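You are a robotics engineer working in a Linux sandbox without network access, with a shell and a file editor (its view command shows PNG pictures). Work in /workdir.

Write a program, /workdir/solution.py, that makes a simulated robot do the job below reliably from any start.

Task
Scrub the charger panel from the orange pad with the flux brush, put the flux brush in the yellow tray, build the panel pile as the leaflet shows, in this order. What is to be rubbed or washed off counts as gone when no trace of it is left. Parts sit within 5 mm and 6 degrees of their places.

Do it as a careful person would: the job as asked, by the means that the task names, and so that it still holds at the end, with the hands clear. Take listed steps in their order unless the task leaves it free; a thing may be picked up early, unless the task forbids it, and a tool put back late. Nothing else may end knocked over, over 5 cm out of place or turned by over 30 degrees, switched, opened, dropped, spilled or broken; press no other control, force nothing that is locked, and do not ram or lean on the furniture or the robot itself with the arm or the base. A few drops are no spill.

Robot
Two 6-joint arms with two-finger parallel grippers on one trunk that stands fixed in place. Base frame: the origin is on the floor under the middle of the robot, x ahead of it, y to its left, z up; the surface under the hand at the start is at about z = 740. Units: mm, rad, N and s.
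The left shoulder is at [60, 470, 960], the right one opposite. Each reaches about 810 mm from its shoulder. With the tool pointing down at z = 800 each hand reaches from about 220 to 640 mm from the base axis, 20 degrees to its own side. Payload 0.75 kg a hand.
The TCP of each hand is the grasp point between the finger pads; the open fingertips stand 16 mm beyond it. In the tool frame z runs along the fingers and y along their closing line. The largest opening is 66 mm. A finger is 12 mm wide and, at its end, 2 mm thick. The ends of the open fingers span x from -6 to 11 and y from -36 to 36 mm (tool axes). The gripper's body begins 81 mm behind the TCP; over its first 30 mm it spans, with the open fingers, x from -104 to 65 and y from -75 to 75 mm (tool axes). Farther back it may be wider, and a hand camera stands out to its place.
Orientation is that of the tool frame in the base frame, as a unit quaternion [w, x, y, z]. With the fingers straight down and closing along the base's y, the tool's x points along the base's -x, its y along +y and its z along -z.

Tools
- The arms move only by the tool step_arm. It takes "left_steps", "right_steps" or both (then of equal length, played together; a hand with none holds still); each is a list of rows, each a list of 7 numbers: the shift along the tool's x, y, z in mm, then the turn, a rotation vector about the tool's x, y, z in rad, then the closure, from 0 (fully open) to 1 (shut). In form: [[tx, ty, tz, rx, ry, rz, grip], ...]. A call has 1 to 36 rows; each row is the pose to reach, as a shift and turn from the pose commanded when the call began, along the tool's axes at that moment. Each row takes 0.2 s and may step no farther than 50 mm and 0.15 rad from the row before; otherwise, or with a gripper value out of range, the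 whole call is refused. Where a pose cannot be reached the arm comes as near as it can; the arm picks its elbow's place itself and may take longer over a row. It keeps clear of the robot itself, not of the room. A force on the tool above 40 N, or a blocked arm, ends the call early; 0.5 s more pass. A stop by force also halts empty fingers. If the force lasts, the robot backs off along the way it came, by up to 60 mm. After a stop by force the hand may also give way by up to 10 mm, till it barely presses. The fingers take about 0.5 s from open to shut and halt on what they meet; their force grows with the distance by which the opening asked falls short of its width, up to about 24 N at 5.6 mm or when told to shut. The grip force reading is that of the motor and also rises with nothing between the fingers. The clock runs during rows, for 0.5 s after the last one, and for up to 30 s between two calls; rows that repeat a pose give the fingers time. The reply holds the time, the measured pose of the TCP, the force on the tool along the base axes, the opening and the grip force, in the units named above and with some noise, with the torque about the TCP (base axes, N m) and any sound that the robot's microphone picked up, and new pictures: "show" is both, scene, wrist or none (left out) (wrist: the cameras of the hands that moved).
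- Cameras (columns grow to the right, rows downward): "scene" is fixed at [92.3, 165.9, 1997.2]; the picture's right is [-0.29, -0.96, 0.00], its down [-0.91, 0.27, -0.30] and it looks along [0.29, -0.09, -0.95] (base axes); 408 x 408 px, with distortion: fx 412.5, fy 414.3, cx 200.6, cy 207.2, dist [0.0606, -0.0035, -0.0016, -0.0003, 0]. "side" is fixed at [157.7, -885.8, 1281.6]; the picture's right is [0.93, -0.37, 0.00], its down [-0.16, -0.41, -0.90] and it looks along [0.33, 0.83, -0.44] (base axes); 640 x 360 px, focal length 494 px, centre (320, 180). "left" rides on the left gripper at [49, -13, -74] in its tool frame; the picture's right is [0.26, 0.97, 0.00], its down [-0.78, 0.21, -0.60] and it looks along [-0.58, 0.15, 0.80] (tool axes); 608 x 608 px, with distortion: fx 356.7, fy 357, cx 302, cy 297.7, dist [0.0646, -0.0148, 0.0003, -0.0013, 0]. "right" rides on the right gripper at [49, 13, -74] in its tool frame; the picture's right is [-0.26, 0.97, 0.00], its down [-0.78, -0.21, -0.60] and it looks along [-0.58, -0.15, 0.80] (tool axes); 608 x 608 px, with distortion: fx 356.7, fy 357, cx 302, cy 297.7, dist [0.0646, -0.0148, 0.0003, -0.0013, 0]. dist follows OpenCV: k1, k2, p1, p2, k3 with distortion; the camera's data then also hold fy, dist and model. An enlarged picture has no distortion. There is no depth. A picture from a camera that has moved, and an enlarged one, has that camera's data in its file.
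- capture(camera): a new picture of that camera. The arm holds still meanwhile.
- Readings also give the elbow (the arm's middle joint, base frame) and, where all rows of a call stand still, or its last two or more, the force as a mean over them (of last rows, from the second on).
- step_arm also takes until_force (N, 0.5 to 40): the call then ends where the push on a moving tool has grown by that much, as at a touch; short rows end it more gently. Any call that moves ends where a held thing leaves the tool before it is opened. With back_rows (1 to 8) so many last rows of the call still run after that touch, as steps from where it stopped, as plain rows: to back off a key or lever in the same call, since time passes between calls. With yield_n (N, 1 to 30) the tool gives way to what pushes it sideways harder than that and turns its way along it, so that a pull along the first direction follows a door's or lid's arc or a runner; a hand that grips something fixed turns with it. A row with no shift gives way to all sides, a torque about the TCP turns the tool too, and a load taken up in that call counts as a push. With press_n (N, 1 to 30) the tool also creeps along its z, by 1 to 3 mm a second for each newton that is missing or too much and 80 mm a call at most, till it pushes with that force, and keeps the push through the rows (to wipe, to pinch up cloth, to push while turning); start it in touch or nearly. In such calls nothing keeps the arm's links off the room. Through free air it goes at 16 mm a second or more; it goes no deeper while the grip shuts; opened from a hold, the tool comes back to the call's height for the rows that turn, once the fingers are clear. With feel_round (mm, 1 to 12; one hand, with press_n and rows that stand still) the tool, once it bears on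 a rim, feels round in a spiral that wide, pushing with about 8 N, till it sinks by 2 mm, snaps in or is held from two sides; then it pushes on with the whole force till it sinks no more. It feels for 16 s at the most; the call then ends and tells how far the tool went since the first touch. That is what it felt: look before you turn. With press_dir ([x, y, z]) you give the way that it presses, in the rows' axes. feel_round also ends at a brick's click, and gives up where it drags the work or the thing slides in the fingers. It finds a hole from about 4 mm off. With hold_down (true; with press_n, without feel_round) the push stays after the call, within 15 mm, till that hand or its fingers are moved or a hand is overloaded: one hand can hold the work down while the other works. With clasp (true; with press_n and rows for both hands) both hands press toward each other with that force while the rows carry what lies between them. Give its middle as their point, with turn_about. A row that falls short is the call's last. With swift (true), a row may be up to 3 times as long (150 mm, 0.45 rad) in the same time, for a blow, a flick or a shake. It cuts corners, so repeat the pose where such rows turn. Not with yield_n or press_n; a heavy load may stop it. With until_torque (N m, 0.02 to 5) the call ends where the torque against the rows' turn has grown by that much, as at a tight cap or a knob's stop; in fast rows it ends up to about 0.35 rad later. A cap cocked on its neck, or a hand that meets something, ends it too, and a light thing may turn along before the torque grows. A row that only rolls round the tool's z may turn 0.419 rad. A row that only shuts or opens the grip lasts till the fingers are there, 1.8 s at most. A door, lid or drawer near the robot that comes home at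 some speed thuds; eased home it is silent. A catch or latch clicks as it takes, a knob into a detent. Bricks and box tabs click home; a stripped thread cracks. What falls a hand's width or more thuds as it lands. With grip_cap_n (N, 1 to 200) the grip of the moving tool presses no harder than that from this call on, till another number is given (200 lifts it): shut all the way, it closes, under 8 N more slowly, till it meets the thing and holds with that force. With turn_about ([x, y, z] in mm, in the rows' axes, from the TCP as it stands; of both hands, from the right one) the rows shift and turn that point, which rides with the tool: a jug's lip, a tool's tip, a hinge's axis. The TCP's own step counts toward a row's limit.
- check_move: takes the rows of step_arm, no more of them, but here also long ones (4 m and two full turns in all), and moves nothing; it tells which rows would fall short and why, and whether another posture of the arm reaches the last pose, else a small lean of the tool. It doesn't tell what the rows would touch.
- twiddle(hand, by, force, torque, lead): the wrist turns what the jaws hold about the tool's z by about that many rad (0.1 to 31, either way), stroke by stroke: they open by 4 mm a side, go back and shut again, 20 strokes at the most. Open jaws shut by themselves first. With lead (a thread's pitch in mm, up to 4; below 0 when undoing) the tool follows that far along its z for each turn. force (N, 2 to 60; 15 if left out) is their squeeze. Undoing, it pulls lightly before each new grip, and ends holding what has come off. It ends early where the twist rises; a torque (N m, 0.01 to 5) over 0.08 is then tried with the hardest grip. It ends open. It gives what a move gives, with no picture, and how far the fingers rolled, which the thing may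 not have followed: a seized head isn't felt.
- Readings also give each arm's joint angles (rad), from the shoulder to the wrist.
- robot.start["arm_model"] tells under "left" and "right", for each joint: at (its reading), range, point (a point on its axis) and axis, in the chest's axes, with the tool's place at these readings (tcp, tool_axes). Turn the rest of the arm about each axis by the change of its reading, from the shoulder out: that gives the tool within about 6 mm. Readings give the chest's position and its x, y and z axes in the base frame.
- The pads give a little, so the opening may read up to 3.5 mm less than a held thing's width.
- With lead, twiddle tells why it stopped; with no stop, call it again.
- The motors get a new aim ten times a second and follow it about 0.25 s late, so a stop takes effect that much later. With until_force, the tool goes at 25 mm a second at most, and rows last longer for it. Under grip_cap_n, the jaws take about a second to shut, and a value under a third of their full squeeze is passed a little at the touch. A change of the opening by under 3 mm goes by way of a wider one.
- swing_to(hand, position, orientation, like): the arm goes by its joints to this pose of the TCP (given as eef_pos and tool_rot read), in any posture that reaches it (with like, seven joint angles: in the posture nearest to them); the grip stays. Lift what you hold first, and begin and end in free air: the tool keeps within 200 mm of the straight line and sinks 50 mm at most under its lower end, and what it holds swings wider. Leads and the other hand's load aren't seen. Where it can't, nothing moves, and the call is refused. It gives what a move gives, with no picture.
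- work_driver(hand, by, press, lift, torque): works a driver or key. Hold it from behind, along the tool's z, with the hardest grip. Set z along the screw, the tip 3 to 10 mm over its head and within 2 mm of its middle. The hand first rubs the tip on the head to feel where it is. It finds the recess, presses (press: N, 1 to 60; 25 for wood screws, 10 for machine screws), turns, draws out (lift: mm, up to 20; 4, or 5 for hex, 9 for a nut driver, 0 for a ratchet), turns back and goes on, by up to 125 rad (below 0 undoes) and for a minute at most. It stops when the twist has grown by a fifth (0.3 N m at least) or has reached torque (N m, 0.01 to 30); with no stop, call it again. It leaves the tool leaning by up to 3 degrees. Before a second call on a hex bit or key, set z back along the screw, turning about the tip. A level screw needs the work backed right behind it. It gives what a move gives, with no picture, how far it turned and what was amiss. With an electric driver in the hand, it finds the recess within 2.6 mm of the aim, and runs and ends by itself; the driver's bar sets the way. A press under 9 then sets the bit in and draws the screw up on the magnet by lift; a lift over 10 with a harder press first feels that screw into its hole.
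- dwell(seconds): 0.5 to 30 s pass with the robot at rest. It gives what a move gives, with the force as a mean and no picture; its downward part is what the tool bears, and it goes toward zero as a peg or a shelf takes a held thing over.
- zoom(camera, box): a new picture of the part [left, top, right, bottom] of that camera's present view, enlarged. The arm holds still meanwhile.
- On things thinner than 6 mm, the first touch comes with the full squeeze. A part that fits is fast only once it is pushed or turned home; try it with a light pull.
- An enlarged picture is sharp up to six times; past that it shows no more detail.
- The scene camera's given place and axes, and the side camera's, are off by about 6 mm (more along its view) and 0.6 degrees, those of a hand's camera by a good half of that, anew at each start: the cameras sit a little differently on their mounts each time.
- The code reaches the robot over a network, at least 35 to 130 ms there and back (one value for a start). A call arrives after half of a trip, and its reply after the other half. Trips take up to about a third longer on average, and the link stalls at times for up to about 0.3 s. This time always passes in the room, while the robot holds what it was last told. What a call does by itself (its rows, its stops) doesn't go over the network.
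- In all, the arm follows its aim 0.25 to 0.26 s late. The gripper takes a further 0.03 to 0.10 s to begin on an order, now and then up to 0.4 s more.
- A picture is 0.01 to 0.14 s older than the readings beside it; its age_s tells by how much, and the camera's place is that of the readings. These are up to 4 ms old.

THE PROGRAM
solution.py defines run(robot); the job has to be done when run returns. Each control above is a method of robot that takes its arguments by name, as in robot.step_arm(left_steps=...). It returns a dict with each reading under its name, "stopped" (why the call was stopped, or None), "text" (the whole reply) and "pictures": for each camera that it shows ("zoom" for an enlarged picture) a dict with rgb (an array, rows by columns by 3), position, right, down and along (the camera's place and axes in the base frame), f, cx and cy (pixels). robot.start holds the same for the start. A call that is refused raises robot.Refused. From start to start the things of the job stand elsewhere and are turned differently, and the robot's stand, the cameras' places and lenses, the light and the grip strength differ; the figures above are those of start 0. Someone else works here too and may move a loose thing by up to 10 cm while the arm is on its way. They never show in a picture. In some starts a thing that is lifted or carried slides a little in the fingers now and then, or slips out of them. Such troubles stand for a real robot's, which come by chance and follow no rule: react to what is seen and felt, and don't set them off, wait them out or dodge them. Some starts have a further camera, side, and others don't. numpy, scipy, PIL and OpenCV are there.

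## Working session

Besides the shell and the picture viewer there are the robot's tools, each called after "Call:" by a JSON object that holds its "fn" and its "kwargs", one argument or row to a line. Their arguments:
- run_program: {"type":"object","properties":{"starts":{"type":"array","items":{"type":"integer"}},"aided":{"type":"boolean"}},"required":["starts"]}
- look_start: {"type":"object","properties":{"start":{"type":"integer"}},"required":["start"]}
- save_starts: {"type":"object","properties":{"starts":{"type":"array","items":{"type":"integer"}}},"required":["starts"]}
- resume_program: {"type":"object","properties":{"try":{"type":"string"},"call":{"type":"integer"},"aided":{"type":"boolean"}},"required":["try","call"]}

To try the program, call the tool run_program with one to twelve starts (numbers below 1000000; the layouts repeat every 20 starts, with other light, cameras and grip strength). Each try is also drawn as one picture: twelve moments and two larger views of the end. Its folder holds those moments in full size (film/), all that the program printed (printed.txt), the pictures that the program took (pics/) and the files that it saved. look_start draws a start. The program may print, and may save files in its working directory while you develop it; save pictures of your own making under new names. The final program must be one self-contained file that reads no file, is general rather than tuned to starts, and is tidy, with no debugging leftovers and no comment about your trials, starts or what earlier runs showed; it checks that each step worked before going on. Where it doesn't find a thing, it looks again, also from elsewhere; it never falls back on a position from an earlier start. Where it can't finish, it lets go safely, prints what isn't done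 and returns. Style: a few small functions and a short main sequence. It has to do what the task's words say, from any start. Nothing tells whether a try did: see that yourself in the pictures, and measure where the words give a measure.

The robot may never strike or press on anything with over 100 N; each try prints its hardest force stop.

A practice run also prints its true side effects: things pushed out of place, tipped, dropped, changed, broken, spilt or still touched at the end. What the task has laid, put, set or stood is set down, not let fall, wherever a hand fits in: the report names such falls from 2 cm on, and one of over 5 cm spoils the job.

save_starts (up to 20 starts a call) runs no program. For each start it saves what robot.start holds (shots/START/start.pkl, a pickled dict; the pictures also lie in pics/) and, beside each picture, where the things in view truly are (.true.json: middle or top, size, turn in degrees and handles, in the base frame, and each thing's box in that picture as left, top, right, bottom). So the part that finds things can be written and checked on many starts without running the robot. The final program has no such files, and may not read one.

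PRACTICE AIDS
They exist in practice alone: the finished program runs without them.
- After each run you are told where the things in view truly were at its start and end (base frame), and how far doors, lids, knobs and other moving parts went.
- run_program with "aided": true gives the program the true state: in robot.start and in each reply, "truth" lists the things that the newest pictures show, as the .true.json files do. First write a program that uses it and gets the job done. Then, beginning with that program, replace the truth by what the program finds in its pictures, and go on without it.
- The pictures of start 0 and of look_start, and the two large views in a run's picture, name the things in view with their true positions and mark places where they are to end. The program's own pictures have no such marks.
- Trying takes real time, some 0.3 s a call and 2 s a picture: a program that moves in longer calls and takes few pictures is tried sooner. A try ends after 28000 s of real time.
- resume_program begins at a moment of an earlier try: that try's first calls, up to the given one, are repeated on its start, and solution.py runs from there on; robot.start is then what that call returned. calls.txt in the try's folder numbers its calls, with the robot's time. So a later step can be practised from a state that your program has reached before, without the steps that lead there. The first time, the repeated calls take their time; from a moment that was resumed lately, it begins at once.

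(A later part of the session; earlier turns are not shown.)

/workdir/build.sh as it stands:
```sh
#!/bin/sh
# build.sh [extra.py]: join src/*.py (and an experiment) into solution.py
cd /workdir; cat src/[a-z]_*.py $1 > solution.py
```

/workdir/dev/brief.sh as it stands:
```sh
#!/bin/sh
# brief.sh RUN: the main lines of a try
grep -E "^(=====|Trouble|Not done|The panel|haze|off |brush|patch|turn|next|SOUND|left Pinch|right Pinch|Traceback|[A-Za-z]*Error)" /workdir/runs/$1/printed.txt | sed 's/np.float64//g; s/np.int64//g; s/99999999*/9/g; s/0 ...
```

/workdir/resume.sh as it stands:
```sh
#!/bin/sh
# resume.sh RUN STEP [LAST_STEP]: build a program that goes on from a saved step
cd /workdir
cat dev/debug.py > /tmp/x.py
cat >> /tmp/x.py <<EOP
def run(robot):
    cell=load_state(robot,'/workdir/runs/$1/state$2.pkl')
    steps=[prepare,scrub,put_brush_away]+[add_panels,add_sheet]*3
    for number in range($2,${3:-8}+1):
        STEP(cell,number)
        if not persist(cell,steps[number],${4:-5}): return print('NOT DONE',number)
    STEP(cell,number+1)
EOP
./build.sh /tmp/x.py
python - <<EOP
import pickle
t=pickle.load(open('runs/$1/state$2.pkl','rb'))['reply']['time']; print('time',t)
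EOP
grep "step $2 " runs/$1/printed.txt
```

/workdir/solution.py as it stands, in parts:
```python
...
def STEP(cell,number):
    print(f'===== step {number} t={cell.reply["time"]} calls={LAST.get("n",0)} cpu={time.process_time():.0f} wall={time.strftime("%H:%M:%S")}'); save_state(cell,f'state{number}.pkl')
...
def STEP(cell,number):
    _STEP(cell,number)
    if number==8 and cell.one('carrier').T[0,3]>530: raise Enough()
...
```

Call:
{"fn": "run_program", "kwargs": {
  "starts": [28,40,54,53,55,57]
}}

```text
start 28: the program ran to its end; ended at 868 s after 492 calls; force stops 0; side effects: none; picture: runs/037_start28/film.png
truly, at the start (base frame, mm): flux brush middle [310.0, -171.0, 747.0], turned 89.0 degrees; charger panel middle [332.0, 99.0, 754.0], turned 99.0 degrees; yellow tray top [561.0, -311.0, 744.0], turned -81.0 degrees; panel carrier middle [557.0, 100.0, 778.0], turned -85.0 degrees; charger panel middle [419.0, -137.0, 749.0], turned -82.0 degrees; charger panel middle [607.0, -127.0, 749.0], turned -55.0 degrees; separator sheet middle [527.0, 439.0, 838.0], turned -11.0 degrees; charger panel middle [336.0, 419.0, 749.0], turned 100.0 degrees; charger panel middle [453.0, 315.0, 749.0], turned -89.0 degrees; separator sheet middle [535.0, 479.0, 838.0], turned -11.0 degrees; charger panel middle [573.0, 315.0, 749.0], turned -92.0 degrees; cardboard cover middle [543.0, 521.0, 838.0], turned -11.0 degrees; orange pad middle [332.0, 99.0, 742.0], turned -83.0 degrees; yellow tray middle [561.0, -311.0, 750.0], turned -81.0 degrees
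truly, at the end (base frame, mm): flux brush middle [567.0, -312.0, 751.0], turned -174.0 degrees; charger panel middle [603.0, 102.0, 796.0], turned -84.0 degrees; yellow tray top [561.0, -311.0, 744.0], turned -81.0 degrees; panel carrier middle [557.0, 100.0, 778.0], turned -85.0 degrees; charger panel middle [511.0, 95.0, 775.0], turned -85.0 degrees; charger panel middle [510.0, 94.0, 796.0], turned -85.0 degrees; separator sheet middle [556.0, 99.0, 765.0], turned -85.0 degrees; charger panel middle [602.0, 104.0, 755.0], turned -86.0 degrees; charger panel middle [603.0, 105.0, 775.0], turned -85.0 degrees; separator sheet middle [556.0, 99.0, 785.0], turned -85.0 degrees; charger panel middle [509.0, 97.0, 755.0], turned -85.0 degrees; cardboard cover middle [543.0, 521.0, 838.0], turned -11.0 degrees
truly, parts that move: bottom left small parts cabinet drawer slides from 0 (shut) to 125 (open) mm: 0 at the start, 0 to 0 on the way, 0 at the end; third left small parts cabinet drawer slides from 0 (shut) to 125 (open) mm: 0 at the start, 0 to 0 on the way, 0 at the end; second left small parts cabinet drawer slides from 0 (shut) to 125 (open) mm: 0 at the start, 0 to 0 on the way, 0 at the end; bottom right small parts cabinet drawer slides from 0 (shut) to 125 (open) mm: 0 at the start, 0 to 0 on the way, 0 at the end; bottom third small parts cabinet drawer slides from 0 (shut) to 125 (open) mm: 0 at the start, 0 to 0 on the way, 0 at the end; bottom second small parts cabinet drawer slides from 0 (shut) to 125 (open) mm: 0 at the start, 0 to 0 on the way, 0 at the end
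 -0.1  0.3  0.1 -0.2] F [-4.9, -5.6, 6.2]
low t=763 off [ 0.2 -0.6 -0.6  0.2 -0.1 -0.3] F [-0.5, -1.5, -8.6]
snap 115
free t=764 off [-0.1 -0.1 -1.   0.3  0.3 -0.3] F [5.9, 9.2, -11.4]
look 116 panel 73/79 [-0.7 -0.  -0.   0.   0.  -1.2]
look 117 carrier 34/35 [-0.   0.1  0.  -0.  -0.  -0. ]
off carrier [-0. -0.  0.  0.  0. -0.]
next move [323.6 100.5 745.   -0.   -0.    1.7] ['left', 7, '']
look 118 panel 70/76 [-0.6  0.9 -0.8  0.1  0.2 -0. ]
look 119 panel 35/37 [ 0.2 -0.4  0.4  0.3  0.1 -0. ]
landed t=787 off [-0.5  1.5  0.4  0.1  0.1  0.1] F [-2.0, 2.5, 7.1]
   then t=787 off [-0.5  1.5  0.4  0.1  0.1  0.1] F [-2.0, 2.5, 7.1]
width 22.4
look 120 panel 23/27 [ 0.4  0.8 -0.6 -0.1 -0.4 -0.1]
look 121 carrier 25/27 [ 0.  -0.4  0.  -0.   0.   0. ]
look 122 panel 25/27 [ 0.2  0.  -0.   0.1 -0.6  0.1]
look 123 panel 29/29 [ 0.2 -0.1 -0.   0.   0.   0. ]
look 124 panel 30/30 [-0.5 -0.8 -0.   0.   0.   0.1]
over goal t=813 off [ 0.3  0.2 -0.1  0.1  0.   0.1] F [-19.5, 13.1, 0.5]
landed t=814 off [ 0.3 -0.5 -0.6 -0.1 -0.   0.1] F [-12.0, 7.5, 2.8]
   then t=814 off [ 0.3 -0.5 -0.6 -0.1 -0.   0.1] F [-12.0, 7.5, 2.8]
look 125 carrier 34/35 [ 0.  0.  0. -0. -0. -0.]
off carrier [-0. -0. -0. -0.  0. -0.]
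look 126 panel 79/79 [ 1.6 -1.7 -0.  -0.   0.   0.3]
off panel [ 1.88 47.4  46.4  -0.    0.    0.31]
next move [ 601.4 -123.7  740.     0.     0.    -1. ] ['right', 14, '']
look 127 panel 57/58 [ 1.3 -0.3  0.8 -0.1  0.   0.2]
look 128 panel 23/25 [ 0.2 -0.2 -0.4 -0.2  0.1  0.1]
landed t=836 off [-0.1  0.2  1.3  0.2 -0.3  0.1] F [-10.5, -4.3, 4.9]
   then t=836 off [-0.1  0.2  1.3  0.2 -0.3  0.1] F [-10.5, -4.3, 4.9]
width 23.1
look 129 panel 12/13 [-0.   0.  -0.4 -0.1 -0.4  0. ]
look 130 carrier 18/20 [-0.5  0.6 -0.   0.  -0.  -0.3]
look 131 panel 12/13 [-0.2  0.1  0.6  0.5  0.1  0.3]
look 132 panel 40/40 [ 0.4 -0.2 -0.  -0.   0.  -0.4]
look 133 panel 38/39 [-0.6  0.4 -0.   0.   0.  -0. ]
over goal t=856 off [-1.2 -0.5 -3.4 -0.2  0.4  0.1] F [-0.9, -1.1, -5.6]
landed t=858 off [ 0.7  1.   0.7  0.1 -0.4  0.6] F [1.9, 3.4, 2.9]
   then t=858 off [ 0.7  1.   0.7  0.1 -0.4  0.6] F [1.9, 3.4, 2.9]
look 134 carrier 34/35 [ 0.  0.  0. -0. -0.  0.]
off carrier [ 0.  0.  0.  0.  0. -0.]
look 135 panel 79/79 [ 0.  0. -0. -0.  0.  0.]
off panel [ 1.87 47.41 46.4  -0.    0.    0.32]
look 136 panel 79/79 [-0.  -2.2 -0.   0.   0.  -0.3]
off panel [  2.18 -46.27  46.4   -0.     0.    -0.26]
===== step 8 t=867.4 calls=492 cpu=102 wall=22:35:12
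Stopped on purpose before the cover.

start 40: the program ran to its end; ended at 820 s after 465 calls; force stops 0; side effects: none; picture: runs/037_start40/film.png
truly, at the start (base frame, mm): flux brush middle [371.0, -242.0, 747.0], turned 96.0 degrees; charger panel middle [389.0, 37.0, 754.0], turned 95.0 degrees; yellow tray top [584.0, -382.0, 744.0], turned -83.0 degrees; panel carrier middle [575.0, 34.0, 778.0], turned -89.0 degrees; charger panel middle [477.0, -185.0, 749.0], turned 85.0 degrees; charger panel middle [608.0, -192.0, 749.0], turned -86.0 degrees; separator sheet middle [588.0, 379.0, 838.0], turned -2.0 degrees; charger panel middle [375.0, 246.0, 749.0], turned 67.0 degrees; charger panel middle [509.0, 246.0, 749.0], turned -88.0 degrees; separator sheet middle [589.0, 419.0, 838.0], turned -2.0 degrees; charger panel middle [647.0, 260.0, 749.0], turned -106.0 degrees; cardboard cover middle [591.0, 462.0, 838.0], turned -2.0 degrees; orange pad middle [389.0, 37.0, 742.0], turned -87.0 degrees
truly, at the end (base frame, mm): flux brush middle [585.0, -381.0, 751.0], turned -175.0 degrees; charger panel middle [622.0, 36.0, 796.0], turned -88.0 degrees; yellow tray top [584.0, -382.0, 744.0], turned -83.0 degrees; panel carrier middle [575.0, 34.0, 778.0], turned -89.0 degrees; charger panel middle [529.0, 34.0, 796.0], turned -89.0 degrees; charger panel middle [530.0, 34.0, 775.0], turned -89.0 degrees; separator sheet middle [574.0, 33.0, 765.0], turned -89.0 degrees; charger panel middle [618.0, 35.0, 775.0], turned -89.0 degrees; charger panel middle [622.0, 34.0, 755.0], turned -89.0 degrees; separator sheet middle [573.0, 34.0, 785.0], turned -89.0 degrees; charger panel middle [529.0, 31.0, 755.0], turned -89.0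 degrees; cardboard cover middle [591.0, 462.0, 838.0], turned -2.0 degrees
truly, parts that move: bottom left small parts cabinet drawer slides from 0 (shut) to 125 (open) mm: 0 at the start, 0 to 0 on the way, 0 at the end
.5, 2.7]
landed t=712 off [ 1.4 -0.1  0.7 -0.2  0.1  0.3] F [-16.5, 15.1, 3.5]
   then t=712 off [ 1.4 -0.1  0.7 -0.2  0.1  0.3] F [-16.5, 15.1, 3.5]
look 105 carrier 35/35 [ 0. -0.  0.  0. -0.  0.]
off carrier [ 0.  0.  0.  0.  0. -0.]
look 106 panel 79/79 [ 1.9  0.1 -0.  -0.   0.   0.4]
off panel [-0.05 47.86 46.4  -0.   -0.    0.38]
next move [ 479.7 -181.   740.    -0.    -0.     1.5] ['right', 2, '']
look 107 panel 71/71 [-0.4 -0.1  0.4  0.   0.3  0.1]
look 108 panel 33/34 [0.1 0.3 0.4 0.  0.2 0.1]
landed t=739 off [ 0.8  0.7  0.4  0.1 -0.2 -0. ] F [-11.0, -9.0, 3.8]
   then t=739 off [ 0.8  0.7  0.4  0.1 -0.2 -0. ] F [-11.0, -9.0, 3.8]
width 22.8
look 109 panel 22/24 [ 0.6  1.2 -0.2 -0.1  0.  -0. ]
look 110 pad 11/11 [ 0.5 -0.5 -0.  -0.   0.  -0.7]
look 111 panel 22/24 [-0.   0.1  0.3  0.5  0.2 -0.1]
look 112 panel 11/11 [-1.9 -0.8  0.   0.  -0.  -0.2]
look 113 panel 12/12 [ 0.  -0.5  0.  -0.  -0.  -0.4]
over goal t=764 off [ 0.1 -0.  -0.3  0.1  0.  -0. ] F [-2.1, -3.4, -2.6]
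landed t=765 off [ 1.2  3.1  4.3  0.8 -0.6 -0.1] F [-6.6, -10.5, 2.3]
   then t=766 off [-0.7  0.1  0.5 -0.1  0.  -0.1] F [-11.1, -14.1, 2.3]
look 114 carrier 34/35 [-0.  0.  0.  0. -0.  0.]
off carrier [-0.  0.  0.  0. -0.  0.]
look 115 panel 79/79 [ 0.  0. -0. -0.  0. -0.]
off panel [-0.04 47.9  46.4  -0.   -0.    0.38]
next move [390.   40.3 745.    0.   -0.   -1.5] ['left', 7, '']
look 116 panel 68/71 [-0.1 -0.2 -0.4  0.2 -0.6  0.7]
look 117 panel 33/35 [ 0.2 -0.6  0.1 -0.5 -0.5 -0. ]
landed t=788 off [-0.9 -0.3  0.4  0.3 -0.1 -0.1] F [-6.3, 8.7, 5.6]
   then t=788 off [-0.9 -0.3  0.4  0.3 -0.1 -0.1] F [-6.3, 8.7, 5.6]
width 22.8
look 118 panel 19/22 [ 1.1 -1.8  0.4 -0.2  0.2  0.2]
look 119 carrier 22/22 [-0.4 -0.2 -0.  -0.  -0.   0.2]
look 120 panel 18/20 [-0.2 -0.1 -0.1  0.   0.7  0.1]
look 121 panel 28/28 [-0.4  1.6  0.   0.  -0.   0.1]
look 122 panel 29/29 [-0.2  0.3 -0.   0.   0.   0.1]
over goal t=808 off [-0.1  0.2  0.7  0.1  0.2  0. ] F [1.6, -1.2, -7.0]
landed t=810 off [ 0.4 -0.2  0.8 -0.3 -0.3 -0. ] F [-2.2, 2.0, 3.6]
   then t=810 off [ 0.4 -0.2  0.8 -0.3 -0.3 -0. ] F [-2.2, 2.0, 3.6]
look 123 carrier 35/35 [-0. -0.  0.  0. -0.  0.]
off carrier [-0. -0. -0. -0.  0.  0.]
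look 124 panel 79/79 [ 0.1 -0.  -0.  -0.   0.  -0. ]
off panel [-0.04 47.97 46.4  -0.   -0.    0.36]
look 125 panel 79/79 [ 1.4  0.4 -0.  -0.   0.  -0.1]
off panel [ -0.32 -44.55  46.4   -0.    -0.    -0.09]
===== step 8 t=819.5 calls=465 cpu=106 wall=22:33:36
Stopped on purpose before the cover.

start 54: the program ran to its end; ended at 962 s after 568 calls; force stops 0; side effects: none; picture: runs/037_start54/film.png
truly, at the start (base frame, mm): flux brush middle [303.0, -201.0, 747.0], turned 92.0 degrees; charger panel middle [323.0, 3.0, 754.0], turned 93.0 degrees; yellow tray top [482.0, -370.0, 744.0], turned -97.0 degrees; panel carrier middle [555.0, 28.0, 778.0], turned 0.0 degrees; charger panel middle [444.0, -196.0, 749.0], turned -87.0 degrees; charger panel middle [600.0, -195.0, 749.0], turned -17.0 degrees; separator sheet middle [583.0, 381.0, 838.0], turned 3.0 degrees; charger panel middle [323.0, 253.0, 749.0], turned -100.0 degrees; charger panel middle [446.0, 242.0, 749.0], turned -89.0 degrees; separator sheet middle [581.0, 421.0, 838.0], turned 3.0 degrees; charger panel middle [590.0, 239.0, 749.0], turned -179.0 degrees; cardboard cover middle [578.0, 464.0, 838.0], turned 3.0 degrees; orange pad middle [323.0, 3.0, 742.0], turned -89.0 degrees
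truly, at the end (base frame, mm): flux brush middle [486.0, -371.0, 751.0], turned 171.0 degrees; charger panel middle [553.0, -13.0, 775.0], turned 0.0 degrees; yellow tray top [482.0, -370.0, 744.0], turned -97.0 degrees; panel carrier middle [555.0, 28.0, 778.0], turned 0.0 degrees; charger panel middle [555.0, -17.0, 796.0], turned 1.0 degrees; charger panel middle [555.0, -17.0, 755.0], turned 1.0 degrees; separator sheet middle [556.0, 29.0, 765.0], turned 0.0 degrees; charger panel middle [554.0, 74.0, 775.0], turned 0.0 degrees; charger panel middle [556.0, 74.0, 755.0], turned 1.0 degrees; separator sheet middle [554.0, 29.0, 785.0], turned 0.0 degrees; charger panel middle [555.0, 76.0, 796.0], turned 0.0 degrees; cardboard cover middle [578.0, 464.0, 838.0], turned 3.0 degrees
truly, parts that move: bottom right small parts cabinet drawer slides from 0 (shut) to 125 (open) mm: 0 at the start, 0 to 0 on the way, 0 at the end; bottom third small parts cabinet drawer slides from 0 (shut) to 125 (open) mm: 0 at the start, 0 to 0 on the way, 0 at the end; third right small parts cabinet drawer slides from 0 (shut) to 125 (open) mm: 0 at the start, 0 to 0 on the way, 0 at the end; bottom left small parts cabinet drawer slides from 0 (shut) to 125 (open) mm: 0 at the start, 0 to 0 on the way, 0 at the end; bottom second small parts cabinet drawer slides from 0 (shut) to 125 (open) mm: 0 at the start, 0 to 0 on the way, 0 at the end
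hen t=858 off [ 0.8  0.2  1.8 -0.3 -0.2 -0. ] F [21.2, -11.6, 0.9]
look 138 carrier 34/36 [-0.   0.1  0.  -0.  -0.   0. ]
off carrier [ 0.  0.  0.  0.  0. -0.]
look 139 panel 79/79 [ 1.   0.3  0.  -0.   0.   0.2]
off panel [ 1.04 46.21 46.4   0.    0.    0.13]
next move [ 520.8 -131.3  740.     0.     0.    -2.5] ['right', 2, '']
look 140 panel 68/69 [ 2.4 -6.8 15.1  7.6 -0.9  1.7]
look 141 panel 40/40 [-0.7 -0.4 -0.9  0.9  0.1 -0.1]
landed t=886 off [-0.8 -0.4 -0.7 -0.   0.1 -0.1] F [-1.5, -1.3, 5.3]
   then t=886 off [-0.8 -0.4 -0.7 -0.   0.1 -0.1] F [-1.5, -1.3, 5.3]
width 22.7
look 142 panel 20/22 [ 0.1 -0.3  0.1 -0.6 -2.7 -0.5]
look 143 pad 5/5 [-0.3 -0.3  0.   0.   0.  -0.1]
look 144 panel 19/22 [ 0.1 -0.1  0.5 -1.  -0.6 -0.2]
look 145 panel 5/6 [-0.5 -1.6  0.   0.   0.   0. ]
look 146 panel 5/6 [-0.5 -1.6  0.   0.   0.   0. ]
look 147 panel 8/9 [-1.  -1.6 -0.   0.   0.   0.1]
over goal t=908 off [ 0.  -0.9 -1.3 -0.1  0.   0.1] F [10.3, 19.3, -6.9]
landed t=909 off [ 0.9  1.   1.7  0.2 -0.1  0. ] F [-9.5, -17.6, 4.5]
   then t=909 off [ 0.9  1.   1.7  0.2 -0.1  0. ] F [-9.5, -17.6, 4.5]
look 148 carrier 35/36 [-0.   0.8  0.  -0.  -0.   0. ]
off carrier [ 0.  0.  0. -0. -0. -0.]
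look 149 panel 79/79 [-0.3  2.  -0.   0.   0.  -0.2]
off panel [ 0.77 47.41 46.4   0.    0.   -0.12]
next move [327.8   2.6 745.   -0.   -0.    1.6] ['right', 10, '']
look 150 panel 76/78 [ 2.6  1.2 -3.  -0.4 -1.4 -0. ]
look 151 panel 36/37 [-0.4 -0.3  0.6  0.   0.   0.2]
landed t=930 off [ 0.5  0.8 -0.6  0.  -0.  -0.1] F [-10.6, -13.2, 3.7]
   then t=930 off [ 0.5  0.8 -0.6  0.  -0.  -0.1] F [-10.6, -13.2, 3.7]
width 22.4
look 152 panel 14/15 [-0.2  0.5  0.2  0.   0.5 -0.1]
look 153 carrier 24/24 [-0.   0.6  0.   0.   0.   0.1]
look 154 panel 16/16 [ 0.1  0.2 -0.2 -0.  -0.1 -0. ]
look 155 panel 30/31 [ 0.1  0.7 -0.   0.   0.   0.3]
look 156 panel 32/32 [ 0.9 -0.5 -0.   0.   0.  -0. ]
over goal t=949 off [ 0.2 -0.3  0.6  0.   0.2  0.2] F [-0.9, -0.6, -7.2]
landed t=951 off [ 0.8 -0.6  2.7  0.3 -0.2 -0.1] F [4.0, 2.0, 3.2]
   then t=952 off [ 1.2 -1.3 -0.3 -0.  -0.5  0.8] F [-17.9, -14.5, 1.6]
look 157 carrier 35/36 [ 0.1  0.1  0.  -0.  -0.   0. ]
off carrier [-0.  0.  0.  0.  0. -0.]
look 158 panel 79/79 [ 0.   0.1 -0.   0.   0.   0.1]
off panel [ 0.74 47.43 46.4   0.    0.   -0.07]
look 159 panel 79/79 [ 1.1  0.1 -0.  -0.   0.   0.8]
off panel [  1.01 -45.97  46.4    0.     0.     0.84]
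===== step 8 t=961.7 calls=568 cpu=131 wall=22:39:11
Stopped on purpose before the cover.

start 53: the program ran to its end; ended at 852 s after 482 calls; force stops 0; side effects: none; picture: runs/037_start53/film.png
truly, at the start (base frame, mm): flux brush middle [275.0, -313.0, 747.0], turned 97.0 degrees; charger panel middle [276.0, -27.0, 754.0], turned 90.0 degrees; yellow tray top [537.0, -436.0, 744.0], turned -84.0 degrees; panel carrier middle [481.0, -3.0, 778.0], turned -90.0 degrees; charger panel middle [383.0, -257.0, 749.0], turned 89.0 degrees; charger panel middle [546.0, -241.0, 749.0], turned -105.0 degrees; separator sheet middle [529.0, 342.0, 838.0], turned 7.0 degrees; charger panel middle [287.0, 276.0, 749.0], turned -89.0 degrees; charger panel middle [410.0, 222.0, 749.0], turned -92.0 degrees; separator sheet middle [525.0, 382.0, 838.0], turned 7.0 degrees; charger panel middle [562.0, 217.0, 749.0], turned -82.0 degrees; cardboard cover middle [520.0, 425.0, 838.0], turned 7.0 degrees; orange pad middle [276.0, -27.0, 742.0], turned -92.0 degrees; sheet holder middle [524.0, 386.0, 762.0], turned -83.0 degrees; leaflet middle [734.0, 69.0, 873.0], turned -90.0 degrees; yellow tray middle [537.0, -436.0, 750.0], turned -84.0 degrees
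truly, at the end (base frame, mm): flux brush middle [536.0, -436.0, 751.0], turned -177.0 degrees; charger panel middle [434.0, -4.0, 796.0], turned -91.0 degrees; yellow tray top [537.0, -436.0, 744.0], turned -84.0 degrees; panel carrier middle [481.0, -3.0, 778.0], turned -90.0 degrees; charger panel middle [524.0, -5.0, 755.0], turned -90.0 degrees; charger panel middle [434.0, -3.0, 755.0], turned -90.0 degrees; separator sheet middle [482.0, -3.0, 765.0], turned 90.0 degrees; charger panel middle [435.0, -4.0, 775.0], turned -90.0 degrees; charger panel middle [528.0, -3.0, 796.0], turned -90.0 degrees; separator sheet middle [481.0, -3.0, 785.0], turned -91.0 degrees; charger panel middle [528.0, -2.0, 775.0], turned -90.0 degrees; cardboard cover middle [480.0, -3.0, 807.0], turned -90.0 degrees
truly, parts that move: bottom third small parts cabinet drawer slides from 0 (shut) to 125 (open) mm: 0 at the start, 0 to 0 on the way, 0 at the end; bottom right small parts cabinet drawer slides from 0 (shut) to 125 (open) mm: 0 at the start, 0 to 0 on the way, 0 at the end; third right small parts cabinet drawer slides from 0 (shut) to 125 (open) mm: 0 at the start, 0 to 0 on the way, 0 at the end; bottom second small parts cabinet drawer slides from 0 (shut) to 125 (open) mm: 0 at the start, 0 to 0 on the way, 0 at the end; bottom left small parts cabinet drawer slides from 0 (shut) to 125 (open) mm: 0 at the start, 0 to 0 on the way, 0 at the end
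-0.   0.   0.  -0.1]
off panel [ 0.38 47.6  46.4  -0.    0.   -0.21]
next move [334.1 171.7 740.   -0.    0.   -0.1] ['left', 6, '']
look 119 panel 65/66 [-0.1 -0.2  0.4  0.5  0.3 -0. ]
look 120 panel 27/28 [ 0.   0.3 -0.9 -0.1 -0.3  0.1]
landed t=780 off [ 1.   1.2  0.5  0.1 -0.  -0.3] F [-1.4, 2.5, 7.7]
   then t=780 off [ 1.   1.2  0.5  0.1 -0.  -0.3] F [-1.4, 2.5, 7.7]
width 22.7
look 121 panel 12/13 [ 1.2  0.3  0.4 -0.5 -0.5  0.3]
look 122 carrier 20/21 [ 0.1 -0.1 -0.  -0.   0.  -0.1]
look 123 panel 14/17 [ -0.2  -1.6 -10.8   4.    3.6  -0.1]
look 124 panel 27/27 [-0.2  0.7  0.1  0.  -0.   0. ]
look 125 panel 30/31 [ 0.3 -0.5 -0.   0.   0.  -0. ]
over goal t=802 off [ 0.  -0.3 -0.1 -0.1 -0.  -0.1] F [13.7, -16.5, -5.2]
landed t=804 off [ 1.1 -1.1  2.  -0.3 -0.3 -0.3] F [-4.4, 4.1, 4.3]
   then t=804 off [ 1.1 -1.1  2.  -0.3 -0.3 -0.3] F [-4.4, 4.1, 4.3]
look 126 carrier 35/35 [ 0.1 -0.  -0.  -0.   0.  -0. ]
off carrier [ 0.  0.  0. -0. -0.  0.]
look 127 panel 79/79 [-0.2 -1.3 -0.   0.   0.  -0.4]
off panel [  1.25 -46.27  46.4   -0.     0.    -0.39]
look 128 panel 79/79 [-0. -0. -0.  0.  0.  0.]
off panel [ 0.39 47.48 46.4  -0.    0.   -0.2 ]
===== step 8 t=812.6 calls=455 cpu=110 wall=22:33:13
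left Pinch(point=(0, 93, 0), inward=(0, -1, 0), span=172, sink=11, angle=np.float64(0.0), side=-1) 14.999999999999998 22.0
look 129 cover 13/13 [-1.3 -0.5 -0.2  0.   0.  -0.2]
at sheet t=822 off [-1.2 -0.3  1.   0.   0.1  0.2] F [0.6, 0.8, 4.7]
width 3.1
look 130 carrier 21/21 [ 0.1  0.1 -0.   0.  -0.   0.1]
look 131 cover 31/32 [ 1.4 -0.4 -0.3 -0.3 -0.3  0.3]
above t=835 off [-0.2 -0.8  0.   0.   0.2 -0. ] F [4.0, -12.5, -9.3]
down t=837 off [0.7 0.1 0.5 0.  0.1 0.1] F [-3.3, 12.6, 4.1]
down t=838 off [-0.3 -0.2  0.7 -0.1  0.1  0. ] F [-2.7, 11.6, 4.8]
low t=841 off [ 0.4  1.4 -0.  -0.   0.3  0.1] F [-0.1, -1.2, -8.2]
snap 132
free t=844 off [ 0.4  1.9 -1.7  0.   0.2  0.1] F [0.7, -0.4, 3.0]
look 133 carrier 25/25 [0.  0.3 0.  0.  0.  0.2]
off carrier [ 0.  0. -0.  0.  0. -0.]
look 134 cover 33/34 [-0.5  0.5 -0.   0.   0.  -0.2]
off cover [ -0.17  -0.53  66.6  180.    -0.49  -0.  ]
===== step 9 t=850.2 calls=477 cpu=112 wall=22:34:09
look 135 carrier 25/25 [-0.  -0.1  0.   0.   0.  -0. ]
look 136 holder 18/18 [ 0.3 -0.3 -0.  -0.   0.   0. ]
look 137 tray 28/28 [-0.  -0.  -0.   0.   0.   0.1]
look 138 pad 28/28 [ 0.1 -0.1 -0.   0.   0.  -0. ]
look 139 brush 44/44 [ 0. -0. -0. -0.  0.  0.]
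The panel is scrubbed, the brush lies in the tray and the pile is built.

start 55: the simulator could not run this start; take another

start 57: the program ran to its end; ended at 808 s after 438 calls; force stops 0; side effects: none; picture: runs/037_start57/film.png
truly, at the start (base frame, mm): flux brush middle [259.0, -151.0, 747.0], turned 92.0 degrees; charger panel middle [297.0, 93.0, 754.0], turned 102.0 degrees; yellow tray top [520.0, -338.0, 744.0], turned -96.0 degrees; panel carrier middle [493.0, 96.0, 778.0], turned -98.0 degrees; charger panel middle [396.0, -145.0, 749.0], turned -102.0 degrees; charger panel middle [533.0, -159.0, 749.0], turned -81.0 degrees; separator sheet middle [406.0, 442.0, 838.0], turned 1.0 degrees; charger panel middle [275.0, 295.0, 749.0], turned -95.0 degrees; charger panel middle [406.0, 327.0, 749.0], turned -83.0 degrees; separator sheet middle [405.0, 482.0, 838.0], turned 1.0 degrees; charger panel middle [522.0, 325.0, 749.0], turned -86.0 degrees; cardboard cover middle [404.0, 525.0, 838.0], turned 1.0 degrees; orange pad middle [297.0, 93.0, 742.0], turned -80.0 degrees; sheet holder middle [405.0, 485.0, 762.0], turned -89.0 degrees
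truly, at the end (base frame, mm): flux brush middle [518.0, -337.0, 751.0], turned 173.0 degrees; charger panel middle [447.0, 102.0, 796.0], turned -98.0 degrees; yellow tray top [520.0, -338.0, 744.0], turned -96.0 degrees; panel carrier middle [493.0, 96.0, 778.0], turned -98.0 degrees; charger panel middle [538.0, 89.0, 796.0], turned -98.0 degrees; charger panel middle [445.0, 103.0, 775.0], turned -98.0 degrees; separator sheet middle [494.0, 95.0, 765.0], turned 82.0 degrees; charger panel middle [539.0, 90.0, 755.0], turned -98.0 degrees; charger panel middle [447.0, 103.0, 755.0], turned -98.0 degrees; separator sheet middle [494.0, 96.0, 785.0], turned -98.0 degrees; charger panel middle [537.0, 91.0, 775.0], turned -98.0 degrees; cardboard cover middle [494.0, 97.0, 807.0], turned 82.0 degrees
truly, parts that move: bottom left small parts cabinet drawer slides from 0 (shut) to 125 (open) mm: 0 at the start, 0 to 0 on the way, 0 at the end; bottom third small parts cabinet drawer slides from 0 (shut) to 125 (open) mm: 0 at the start, 0 to 0 on the way, 0 at the end; bottom right small parts cabinet drawer slides from 0 (shut) to 125 (open) mm: 0 at the start, 0 to 0 on the way, 0 at the end; bottom second small parts cabinet drawer slides from 0 (shut) to 125 (open) mm: 0 at the start, 0 to 0 on the way, 0 at the end; third left small parts cabinet drawer slides from 0 (shut) to 125 (open) mm: 0 at the start, 0 to 0 on the way, 0 at the end; second left small parts cabinet drawer slides from 0 (shut) to 125 (open) mm: 0 at the start, 0 to 0 on the way, 0 at the end
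11 45.75 46.4  -0.    0.   -0.  ]
next move [290.9  94.5 745.    0.   -0.    1.7] ['left', 6, '']
look 108 panel 58/63 [ 1.7  1.4  1.5  0.2  0.1 -0.2]
look 109 panel 30/32 [ 0.5 -0.5  0.3 -0.2 -0.4 -0. ]
landed t=726 off [ 1.  -1.6 -0.5 -0.5  0.1  0.1] F [0.0, -0.1, 3.7]
   then t=726 off [ 1.  -1.6 -0.5 -0.5  0.1  0.1] F [0.0, -0.1, 3.7]
width 22.5
look 110 panel 15/18 [-1.6 -0.1 -6.5 -3.   0.6  0.8]
look 111 carrier 13/13 [-0.1 -0.4  0.   0.   0.   0.2]
look 112 panel 18/19 [-0.1 -0.  -0.2  0.1  0.6 -0.2]
look 113 panel 35/35 [-0.3 -0.5 -0.   0.   0.   0.2]
look 114 panel 34/34 [ 0.2  0.4 -0.   0.   0.   0.2]
over goal t=746 off [ 0.1  0.  -0.4 -0.1  0.1  0.3] F [4.7, -3.5, -6.9]
landed t=748 off [-0.9 -0.6  0.1 -0.2  0.  -0.2] F [-0.7, -0.1, 2.4]
   then t=748 off [-0.9 -0.6  0.1 -0.2  0.  -0.2] F [-0.7, -0.1, 2.4]
look 115 carrier 25/25 [ 0.   0.1  0.  -0.   0.   0. ]
off carrier [ 0.  0.  0.  0. -0.  0.]
look 116 panel 79/79 [-0.1 -0.8 -0.   0.   0.  -0.3]
off panel [  0.9  -46.03  46.4   -0.     0.    -0.32]
look 117 panel 79/79 [-0.1 -0.  -0.   0.   0.   0. ]
off panel [ 1.2  45.66 46.4  -0.    0.    0.  ]
===== step 8 t=756.5 calls=409 cpu=99 wall=22:32:50
left Pinch(point=(0, 93, 0), inward=(0, -1, 0), span=172, sink=11, angle=np.float64(0.3490658503988659), side=-1) 14.999999999999998 22.0
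look 118 cover 18/18 [-5.9  1.6  0.2 -0.4  0.6 -0.7]
at sheet t=765 off [-0.1  1.2  0.9 -0.2 -0.2  0. ] F [0.6, 1.7, 5.0]
width 2.8
look 119 carrier 18/18 [ 0.2  0.5 -0.   0.   0.   0.2]
look 120 cover 28/31 [ 5.7  7.  -1.6  1.9 -0.3  1.5]
above t=787 off [-0.5 -0.8 -0.3 -0.3  0.1  0. ] F [1.7, -9.9, -7.5]
down t=788 off [ 1.2 -0.7  0.7 -0.5 -0.1 -0.2] F [-3.9, 8.9, 4.3]
down t=790 off [ 0.9  0.3  2.4 -0.3  0.1 -0.1] F [-3.7, 7.6, 3.5]
low t=793 off [ 0.1 -1.3  1.8 -0.7  0.1 -0.1] F [-0.2, -2.4, -7.0]
snap 121
free t=795 off [ 0.6  0.1  0.9 -0.3  0.1 -0.2] F [1.1, -1.7, 4.0]
look 122 carrier 25/25 [-0.  -0.1  0.  -0.   0.   0. ]
off carrier [ 0.  0.  0. -0. -0. -0.]
look 123 cover 31/34 [ 0.2 -0.6 -0.   0.  -0.   0. ]
off cover [   0.5     0.26   66.6    -0.      0.   -179.98]
===== step 9 t=805.8 calls=433 cpu=102 wall=22:33:50
look 124 carrier 25/25 [ 0.   0.1  0.  -0.   0.   0. ]
look 125 holder 18/18 [-0.6  1.  -0.  -0.   0.  -0.3]
look 126 tray 23/27 [ 0.1  0.1 -0.   0.   0.  -0.1]
look 127 pad 28/28 [ 0.8 -0.2 -0.   0.   0.  -1.3]
look 128 brush 41/44 [-0.  -0.1 -0.  -0.   0.  -0. ]
The panel is scrubbed, the brush lies in the tray and the pile is built.
```

```bash
cd /workdir && dev/brief.sh 037_start55 | tail -50; sed -n '/===== step 8/,$p' runs/037_start55/printed.txt | cut -c1-160
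```

```text
brush meeting [297.02 -89.28 900. 1. 0.36 0.63] 25.487545046654997
brush met t=337 off [-0.6 -0.3 0.1 0.1 0.2 -0.2] F [2.0, 0.1, 3.6]
===== step 3 t=365.9 calls=178 cpu=62 wall=22:22:26
next move [268.4 341.8 740. 0. 0. -1.6] ['left', 6, '']
off carrier [ 0. -0. 0. -0. 0. -0.]
off panel [ 0.47 47.16 6. -0. 0. -0.18]
next move [632.4 327.3 740. -0. -0. 1.6] ['left', 3, '']
off carrier [-0. 0. 0. 0. -0. 0.]
off panel [ 0.41 47.23 6. -0. 0. -0.16]
off panel [ -0.93 -46.36 6. -0. 0. 0.18]
===== step 4 t=453.7 calls=235 cpu=73 wall=22:24:21
left Pinch(point=(0, 93, 0), inward=(0, -1, 0), span=172, sink=2, angle=(0.0), side=-1) 20.0 33.9
off carrier [ 0. -0. 0. -0. 0. -0.]
off separator [ 0.38 1.58 25.2 180. 0. -0. ]
===== step 5 t=492.8 calls=258 cpu=76 wall=22:25:11
next move [406.2 313.4 740. 0. 0. -1.6] ['left', 6, '']
off carrier [-0. 0. 0. -0. 0. 0.]
off panel [ 0.14 44.22 26.2 -0. 0. -0.01]
next move [ 399.2 -139.6 740. 0. -0. -1.4] ['right', 18, '']
off carrier [ 0. 0. -0. -0. 0. 0.]
off panel [ 0.76 -45.54 26.2 -0. 0. -0.09]
off panel [ 0.04 44.13 26.2 -0. 0. 0.05]
===== step 6 t=583.2 calls=318 cpu=86 wall=22:27:44
left Pinch(point=(0, 93, 0), inward=(0, -1, 0), span=172, sink=2, angle=(0.0), side=-1) 14.98 22.0
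off carrier [ 0. 0. 0. 0. -0. 0.]
off separator [ 0.1 -0.09 45.4 180. -0.28 -0. ]
===== step 7 t=626.6 calls=344 cpu=88 wall=22:29:06
next turn_over [307.1 102.1 762.6 2.2 2.2 0. ] ['left', '', '', '', '', '']
turn left Pinch(point=(80, -32, 0.8), inward=(-1, 0, 0), span=160, sink=0, angle=0.0, side=1) 35.0 [307.96 102.53 745. -0. -0. 1.5
off carrier [ 0. 0. 0. 0. 0. -0.]
next move [307.9 97.5 745. -0. -0. 1.5] ['left', 6, '']
off carrier [ 0. 0. 0. -0. 0. -0.]
off panel [ 1.38 47.5 46.4 -0. 0. -0.01]
next move [ 565.3 -127.4 740. -0. -0. 1.5] ['right', 3, '']
off carrier [ 0. 0. 0. -0. -0. -0.]
off panel [ 1.38 47.52 46.4 -0. 0. -0.02]
next move [300. -90. 740. 0. 0. 0.] ['left', 3, '']
off carrier [-0. 0. 0. 0. 0. 0.]
off panel [ 1.4 47.46 46.4 -0. 0. -0. ]
off panel [ -3.68 -46.36 46.4 -0. 0. 0.31]
next move [443. 100.1 786.4 0. -0. -1.6] ['left', 3, '']
off carrier [ 0. -0. 0. -0. -0. 0.]
off panel [ 1.36 47.49 46.4 -0. 0. 0. ]
off panel [ 0.1 -46.01 46.4 -0. 0. 0.3 ]
===== step 8 t=836.8 calls=479 cpu=118 wall=22:34:53
left Pinch(point=(0, 93, 0), inward=(0, -1, 0), span=172, sink=11, angle=(0.0), side=-1) 14.98 22.0
off carrier [-0. 0. 0. -0. -0. 0.]
off cover [ 0.82 -0.89 66.6 -180. 0.23 0. ]
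===== step 9 t=877.9 calls=503 cpu=120 wall=22:35:59
The panel is scrubbed, the brush lies in the tray and the pile is built.
===== step 8 t=836.8 calls=479 cpu=118 wall=22:34:53
left Pinch(point=(0, 93, 0), inward=(0, -1, 0), span=172, sink=11, angle=np.float64(0.0), side=-1) 14.999999999999998 22.0
look 150 cover 11/12 [-0.1  1.2 -0.   0.2  0.   0.2]
at sheet t=848 off [-1.1  1.3 -1.  -0.1  0.2  0.4] F [-9.5, -0.8, -0.8]
width 2.7
look 151 carrier 17/18 [0.3 0.3 0.  0.  0.  0.2]
look 152 cover 30/32 [ 1.1  2.1 -0.5  0.3  0.4  0.5]
above t=864 off [-0.  -0.5  0.4 -0.3  0.   0.1] F [1.5, -5.4, -10.1]
down t=865 off [ 0.1 -0.1  1.3 -0.5  0.   0.3] F [-2.7, 8.1, 4.7]
down t=866 off [ 0.4 -1.1  1.3 -0.5 -0.1  0.2] F [-3.1, 6.6, 5.0]
low t=869 off [ 0.8 -1.6  0.2 -0.1 -0.1 -0.2] F [-0.1, 0.4, -7.6]
snap 153
free t=871 off [ 1.9 -1.4  1.4 -0.3  0.   0.4] F [1.1, -1.2, 3.7]
look 154 carrier 25/25 [-0.1 -0.2  0.   0.   0.  -0. ]
off carrier [-0.  0.  0. -0. -0.  0.]
look 155 cover 31/34 [-1.  -1.  -0.   0.   0.  -0.2]
off cover [   0.82   -0.89   66.6  -180.      0.23    0.  ]
===== step 9 t=877.9 calls=503 cpu=120 wall=22:35:59
look 156 carrier 25/25 [ 0.  0.  0.  0.  0. -0.]
look 157 holder 18/18 [-0.3  1.  -0.  -0.   0.   0.2]
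look 158 tray 25/28 [-3.4  1.  -0.   0.  -0.  -0.1]
look 159 pad 28/28 [ 0.5 -0.8 -0.   0.   0.  -0.1]
look 160 brush 43/44 [-0.2 -0.1 -0.   0.   0.  -0. ]
The panel is scrubbed, the brush lies in the tray and the pile is built.
```

```bash
cd /workdir/runs; for r in 031_start21 031_start44 033_start23 033_start30 034_start25 034_start38 034_start39 034_start46 034_start51 035_start28 035_start29 035_start40 035_start41 035_start42 037_start53 037_start55 037_start57; do v=$([ -f $r/calls.txt ] && echo ok || echo VOID); echo "$r $v $(grep 'Pinch' $r/printed.txt | tail -1 | sed 's/np.float64//g; s/inward=(0, -1, 0), span=172,//; s/99999999*/9/g; s/00000000*[0-9]*//g'| cut -c1-100) | $(grep 'off cover' $r/printed.txt | tail -1)"; done
```

```text
031_start21 VOID left Pinch(point=(0, 93, 0),  sink=11, angle=(0.0), side=-1) 10.0 22.0 | off cover [-0.01  0.45 -0.   -0.    0.    0.19]
031_start44 ok left Pinch(point=(0, 93, 0),  sink=11, angle=(0.0), side=1) 14.98 40.0 | off cover [-1.62 -0.14  0.    0.   -0.    0.1 ]
033_start23 VOID left Pinch(point=(0, 93, 0),  sink=11, angle=(-0.3490658503988659), side=-1) 10.0 22.0 | off cover [ 0.    0.43 -0.    0.    0.   -0.08]
033_start30 VOID left Pinch(point=(0, 93, 0),  sink=11, angle=(0.0), side=-1) 10.0 22.0 | off cover [ 0.17  0.96 -0.   -0.   -0.   -0.  ]
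034_start25 ok left Pinch(point=(0, 93, 0),  sink=11, angle=(0.0), side=-1) 10.0 22.0 | off cover [   1.89    0.31   66.6  -180.     -0.3     0.  ]
034_start38 VOID left Pinch(point=(0, 93, 0),  sink=11, angle=(0.0), side=-1) 10.0 22.0 | off cover [   0.74    0.03   66.6  -180.     -0.3    -0.  ]
034_start39 ok left Pinch(point=(-22, 93, 0),  sink=11, angle=(0.0), side=-1) 14.98 22.0 | off cover [  -1.06   -1.16   66.6  -180.     -0.21   -0.  ]
034_start46 VOID left Pinch(point=(0, 93, 0),  sink=11, angle=(0.0), side=-1) 20.0 22.0 | off cover [ -1.31   1.21  66.6    0.17 180.    -0.  ]
034_start51 VOID left Pinch(point=(0, 93, 0),  sink=11, angle=(0.3490658503988659), side=-1) 20.0 22.0 | off cover [  -0.2    -1.21   66.6  -180.     -0.02    0.  ]
035_start28 VOID left Pinch(point=(0, 93, 0),  sink=11, angle=(0.0), side=-1) 10.0 22.0 | off cover [   0.34    0.96   66.6  -180.      0.22    0.  ]
035_start29 ok left Pinch(point=(0, 93, 0),  sink=11, angle=(0.6632251157578453), side=-1) 10.0 22.0 | off cover [   0.41    0.92   66.6  -180.      0.07   -0.  ]
035_start40 VOID left Pinch(point=(0, 93, 0),  sink=11, angle=(0.0), side=-1) 10.0 22.0 | off cover [   0.09   -1.23   66.6  -180.      0.14   -0.  ]
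035_start41 VOID left Pinch(point=(0, 93, 0),  sink=11, angle=(0.0), side=-1) 10.0 22.0 | off cover [  -0.76   -0.73   66.6  -180.      0.14    0.  ]
035_start42 ok left Pinch(point=(0, 93, 0),  sink=11, angle=(0.0), side=-1) 14.98 22.0 | off cover [ -0.71  -0.15  66.6  180.    -0.66   0.  ]
037_start53 ok left Pinch(point=(0, 93, 0),  sink=11, angle=(0.0), side=-1) 14.98 22.0 | off cover [ -0.17  -0.53  66.6  180.    -0.49  -0.  ]
037_start55 VOID left Pinch(point=(0, 93, 0),  sink=11, angle=(0.0), side=-1) 14.98 22.0 | off cover [   0.82   -0.89   66.6  -180.      0.23    0.  ]
037_start57 ok left Pinch(point=(0, 93, 0),  sink=11, angle=(0.3490658503988659), side=-1) 14.98 22.0 | off cover [   0.5     0.26   66.6    -0.      0.   -179.98]
```

```bash
cd /workdir && ./resume.sh 037_start28 8 8 2; tail -4 runs/037_start28/calls.txt
```

```text
time 867.4
===== step 8 t=867.4 calls=492 cpu=102 wall=22:35:12
489 861.4 s step_arm
490 862.8 s step_arm
491 867.4 s step_arm
492 867.5 s zoom
```

Call:
{"fn": "resume_program", "kwargs": {
  "try": "037_start28",
  "call": 492
}}

```text
start 28: the simulator could not run this start; take another
```

```bash
cd /workdir && tail -12 runs/038_start28/printed.txt | cut -c1-150; cat > stopat.sh <<'E'
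#!/bin/sh
# stopat.sh RUN STEP TEXT: resume a step and stop at the NOTE of that text
cd /workdir; ./resume.sh $1 $2 $2 1 >/dev/null
cat >> solution.py <<EOP
class Enough(Exception): pass
_NOTE,_run=NOTE,run
def NOTE(text,arm,T):
    _NOTE(text,arm,T)
    if text=='$3': raise Enough()
def run(robot):
    try: _run(robot)
    except Enough: print('Stopped on purpose.')
EOP
E
chmod +x stopat.sh; ./stopat.sh 037_start28 8 above
```

```text
look 3 cover 30/32 [ 0.9 -0.5 -0.1 -0.1  0.4  0.3]
above t=893 off [ 0.8 -0.   0.5 -0.3 -0.1  0. ] F [4.1, -8.2, -9.2]
down t=895 off [ 0.9 -1.6  0.  -0.1 -0.2  0.2] F [-4.4, 8.5, 4.3]
down t=896 off [-0.6  0.9 -2.   0.2  0.   0. ] F [1.4, -2.4, 3.3]
low t=900 off [-0.4 -1.   4.  -0.2 -0.   0.1] F [0.1, -0.6, -7.9]
snap 4
free t=902 off [-0.5  0.7 -0.5  0.2  0.1  0.3] F [1.7, -2.0, 3.6]
look 5 carrier 32/35 [-0.1  0.9  0.   0.  -0.   0. ]
off carrier [-0.  0. -0. -0.  0. -0.]
look 6 cover 33/34 [-1.   0.1  0.   0.  -0.  -0.1]
off cover [   0.65   -0.99   66.6  -180.      0.15   -0.  ]
===== step 9 t=909.1 calls=25 cpu=4 wall=23:21:03
```

Call:
{"fn": "resume_program", "kwargs": {
  "try": "037_start28",
  "call": 492
}}

```text
start 28: the program ran to its end; ended at 898 s after 21 calls; force stops 0; side effects: pile cover is still touched; picture: runs/039_start28/film.png
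truly, at the start (base frame, mm): flux brush middle [310.0, -171.0, 747.0], turned 89.0 degrees; charger panel middle [332.0, 99.0, 754.0], turned 99.0 degrees; yellow tray top [561.0, -311.0, 744.0], turned -81.0 degrees; panel carrier middle [557.0, 100.0, 778.0], turned -85.0 degrees; charger panel middle [419.0, -137.0, 749.0], turned -82.0 degrees; charger panel middle [607.0, -127.0, 749.0], turned -55.0 degrees; separator sheet middle [527.0, 439.0, 838.0], turned -11.0 degrees; charger panel middle [336.0, 419.0, 749.0], turned 100.0 degrees; charger panel middle [453.0, 315.0, 749.0], turned -89.0 degrees; separator sheet middle [535.0, 479.0, 838.0], turned -11.0 degrees; charger panel middle [573.0, 315.0, 749.0], turned -92.0 degrees; cardboard cover middle [543.0, 521.0, 838.0], turned -11.0 degrees; orange pad middle [332.0, 99.0, 742.0], turned -83.0 degrees; yellow tray middle [561.0, -311.0, 750.0], turned -81.0 degrees
truly, at the end (base frame, mm): flux brush middle [567.0, -312.0, 751.0], turned -174.0 degrees; charger panel middle [603.0, 102.0, 796.0], turned -84.0 degrees; yellow tray top [561.0, -311.0, 744.0], turned -81.0 degrees; panel carrier middle [557.0, 100.0, 778.0], turned -85.0 degrees; charger panel middle [511.0, 95.0, 775.0], turned -85.0 degrees; charger panel middle [510.0, 94.0, 796.0], turned -85.0 degrees; separator sheet middle [556.0, 99.0, 765.0], turned -85.0 degrees; charger panel middle [602.0, 104.0, 755.0], turned -86.0 degrees; charger panel middle [603.0, 105.0, 775.0], turned -85.0 degrees; separator sheet middle [556.0, 99.0, 785.0], turned -85.0 degrees; charger panel middle [509.0, 97.0, 755.0], turned -85.0 degrees; cardboard cover middle [559.0, 100.0, 848.0], turned -85.0 degrees; orange pad middle [332.0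, 99.0, 742.0], turned -83.0 degrees; leaflet middle [808.0, 154.0, 873.0], turned -92.0 degrees; sheet holder middle [535.0, 482.0, 762.0], turned -101.0 degrees; yellow tray middle [561.0, -311.0, 750.0], turned -81.0 degrees
===== step 8 t=867.5 calls=0 cpu=0 wall=23:24:15
left Pinch(point=(0, 93, 0), inward=(0, -1, 0), span=172, sink=11, angle=np.float64(0.0), side=-1) 10.0 22.0
look 1 cover 19/21 [-0.4  2.  -0.1  0.1 -0.1  0.8]
at sheet t=881 off [ 2.1  1.6  4.2  0.3 -0.5 -0.5] F [-6.5, -0.7, -5.3]
width 3.2
look 2 carrier 22/23 [ 0.   0.6  0.  -0.   0.  -0.1]
look 3 cover 32/32 [ 0.7 -0.5  0.2  0.1 -0.  -0.1]
above t=898 off [ 1.9  1.4  2.6 -0.2  0.2 -0.2] F [4.2, -11.1, -8.9]
Stopped on purpose.
```

```bash
cd /workdir && ./stopat.sh 037_start28 8 free
```

```text
(no output)
```

Call:
{"fn": "resume_program", "kwargs": {
  "try": "037_start28",
  "call": 492
}}

```text
start 28: the simulator could not run this start; take another
```

```bash
cd /workdir && tail -5 runs/040_start28/printed.txt | cut -c1-150; ./stopat.sh 037_start28 8 low
```

```text
down t=895 off [-0.6  0.  -1.2  0.  -0.1  0.3] F [0.4, -2.1, 4.1]
low t=899 off [ 1.4 -1.9  4.3 -0.4  0.   0.1] F [-0.4, -0.3, -8.0]
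snap 4
free t=901 off [-0.1  1.4  0.3  0.  -0.2  0.3] F [1.5, -1.3, 5.1]
Stopped on purpose.
```

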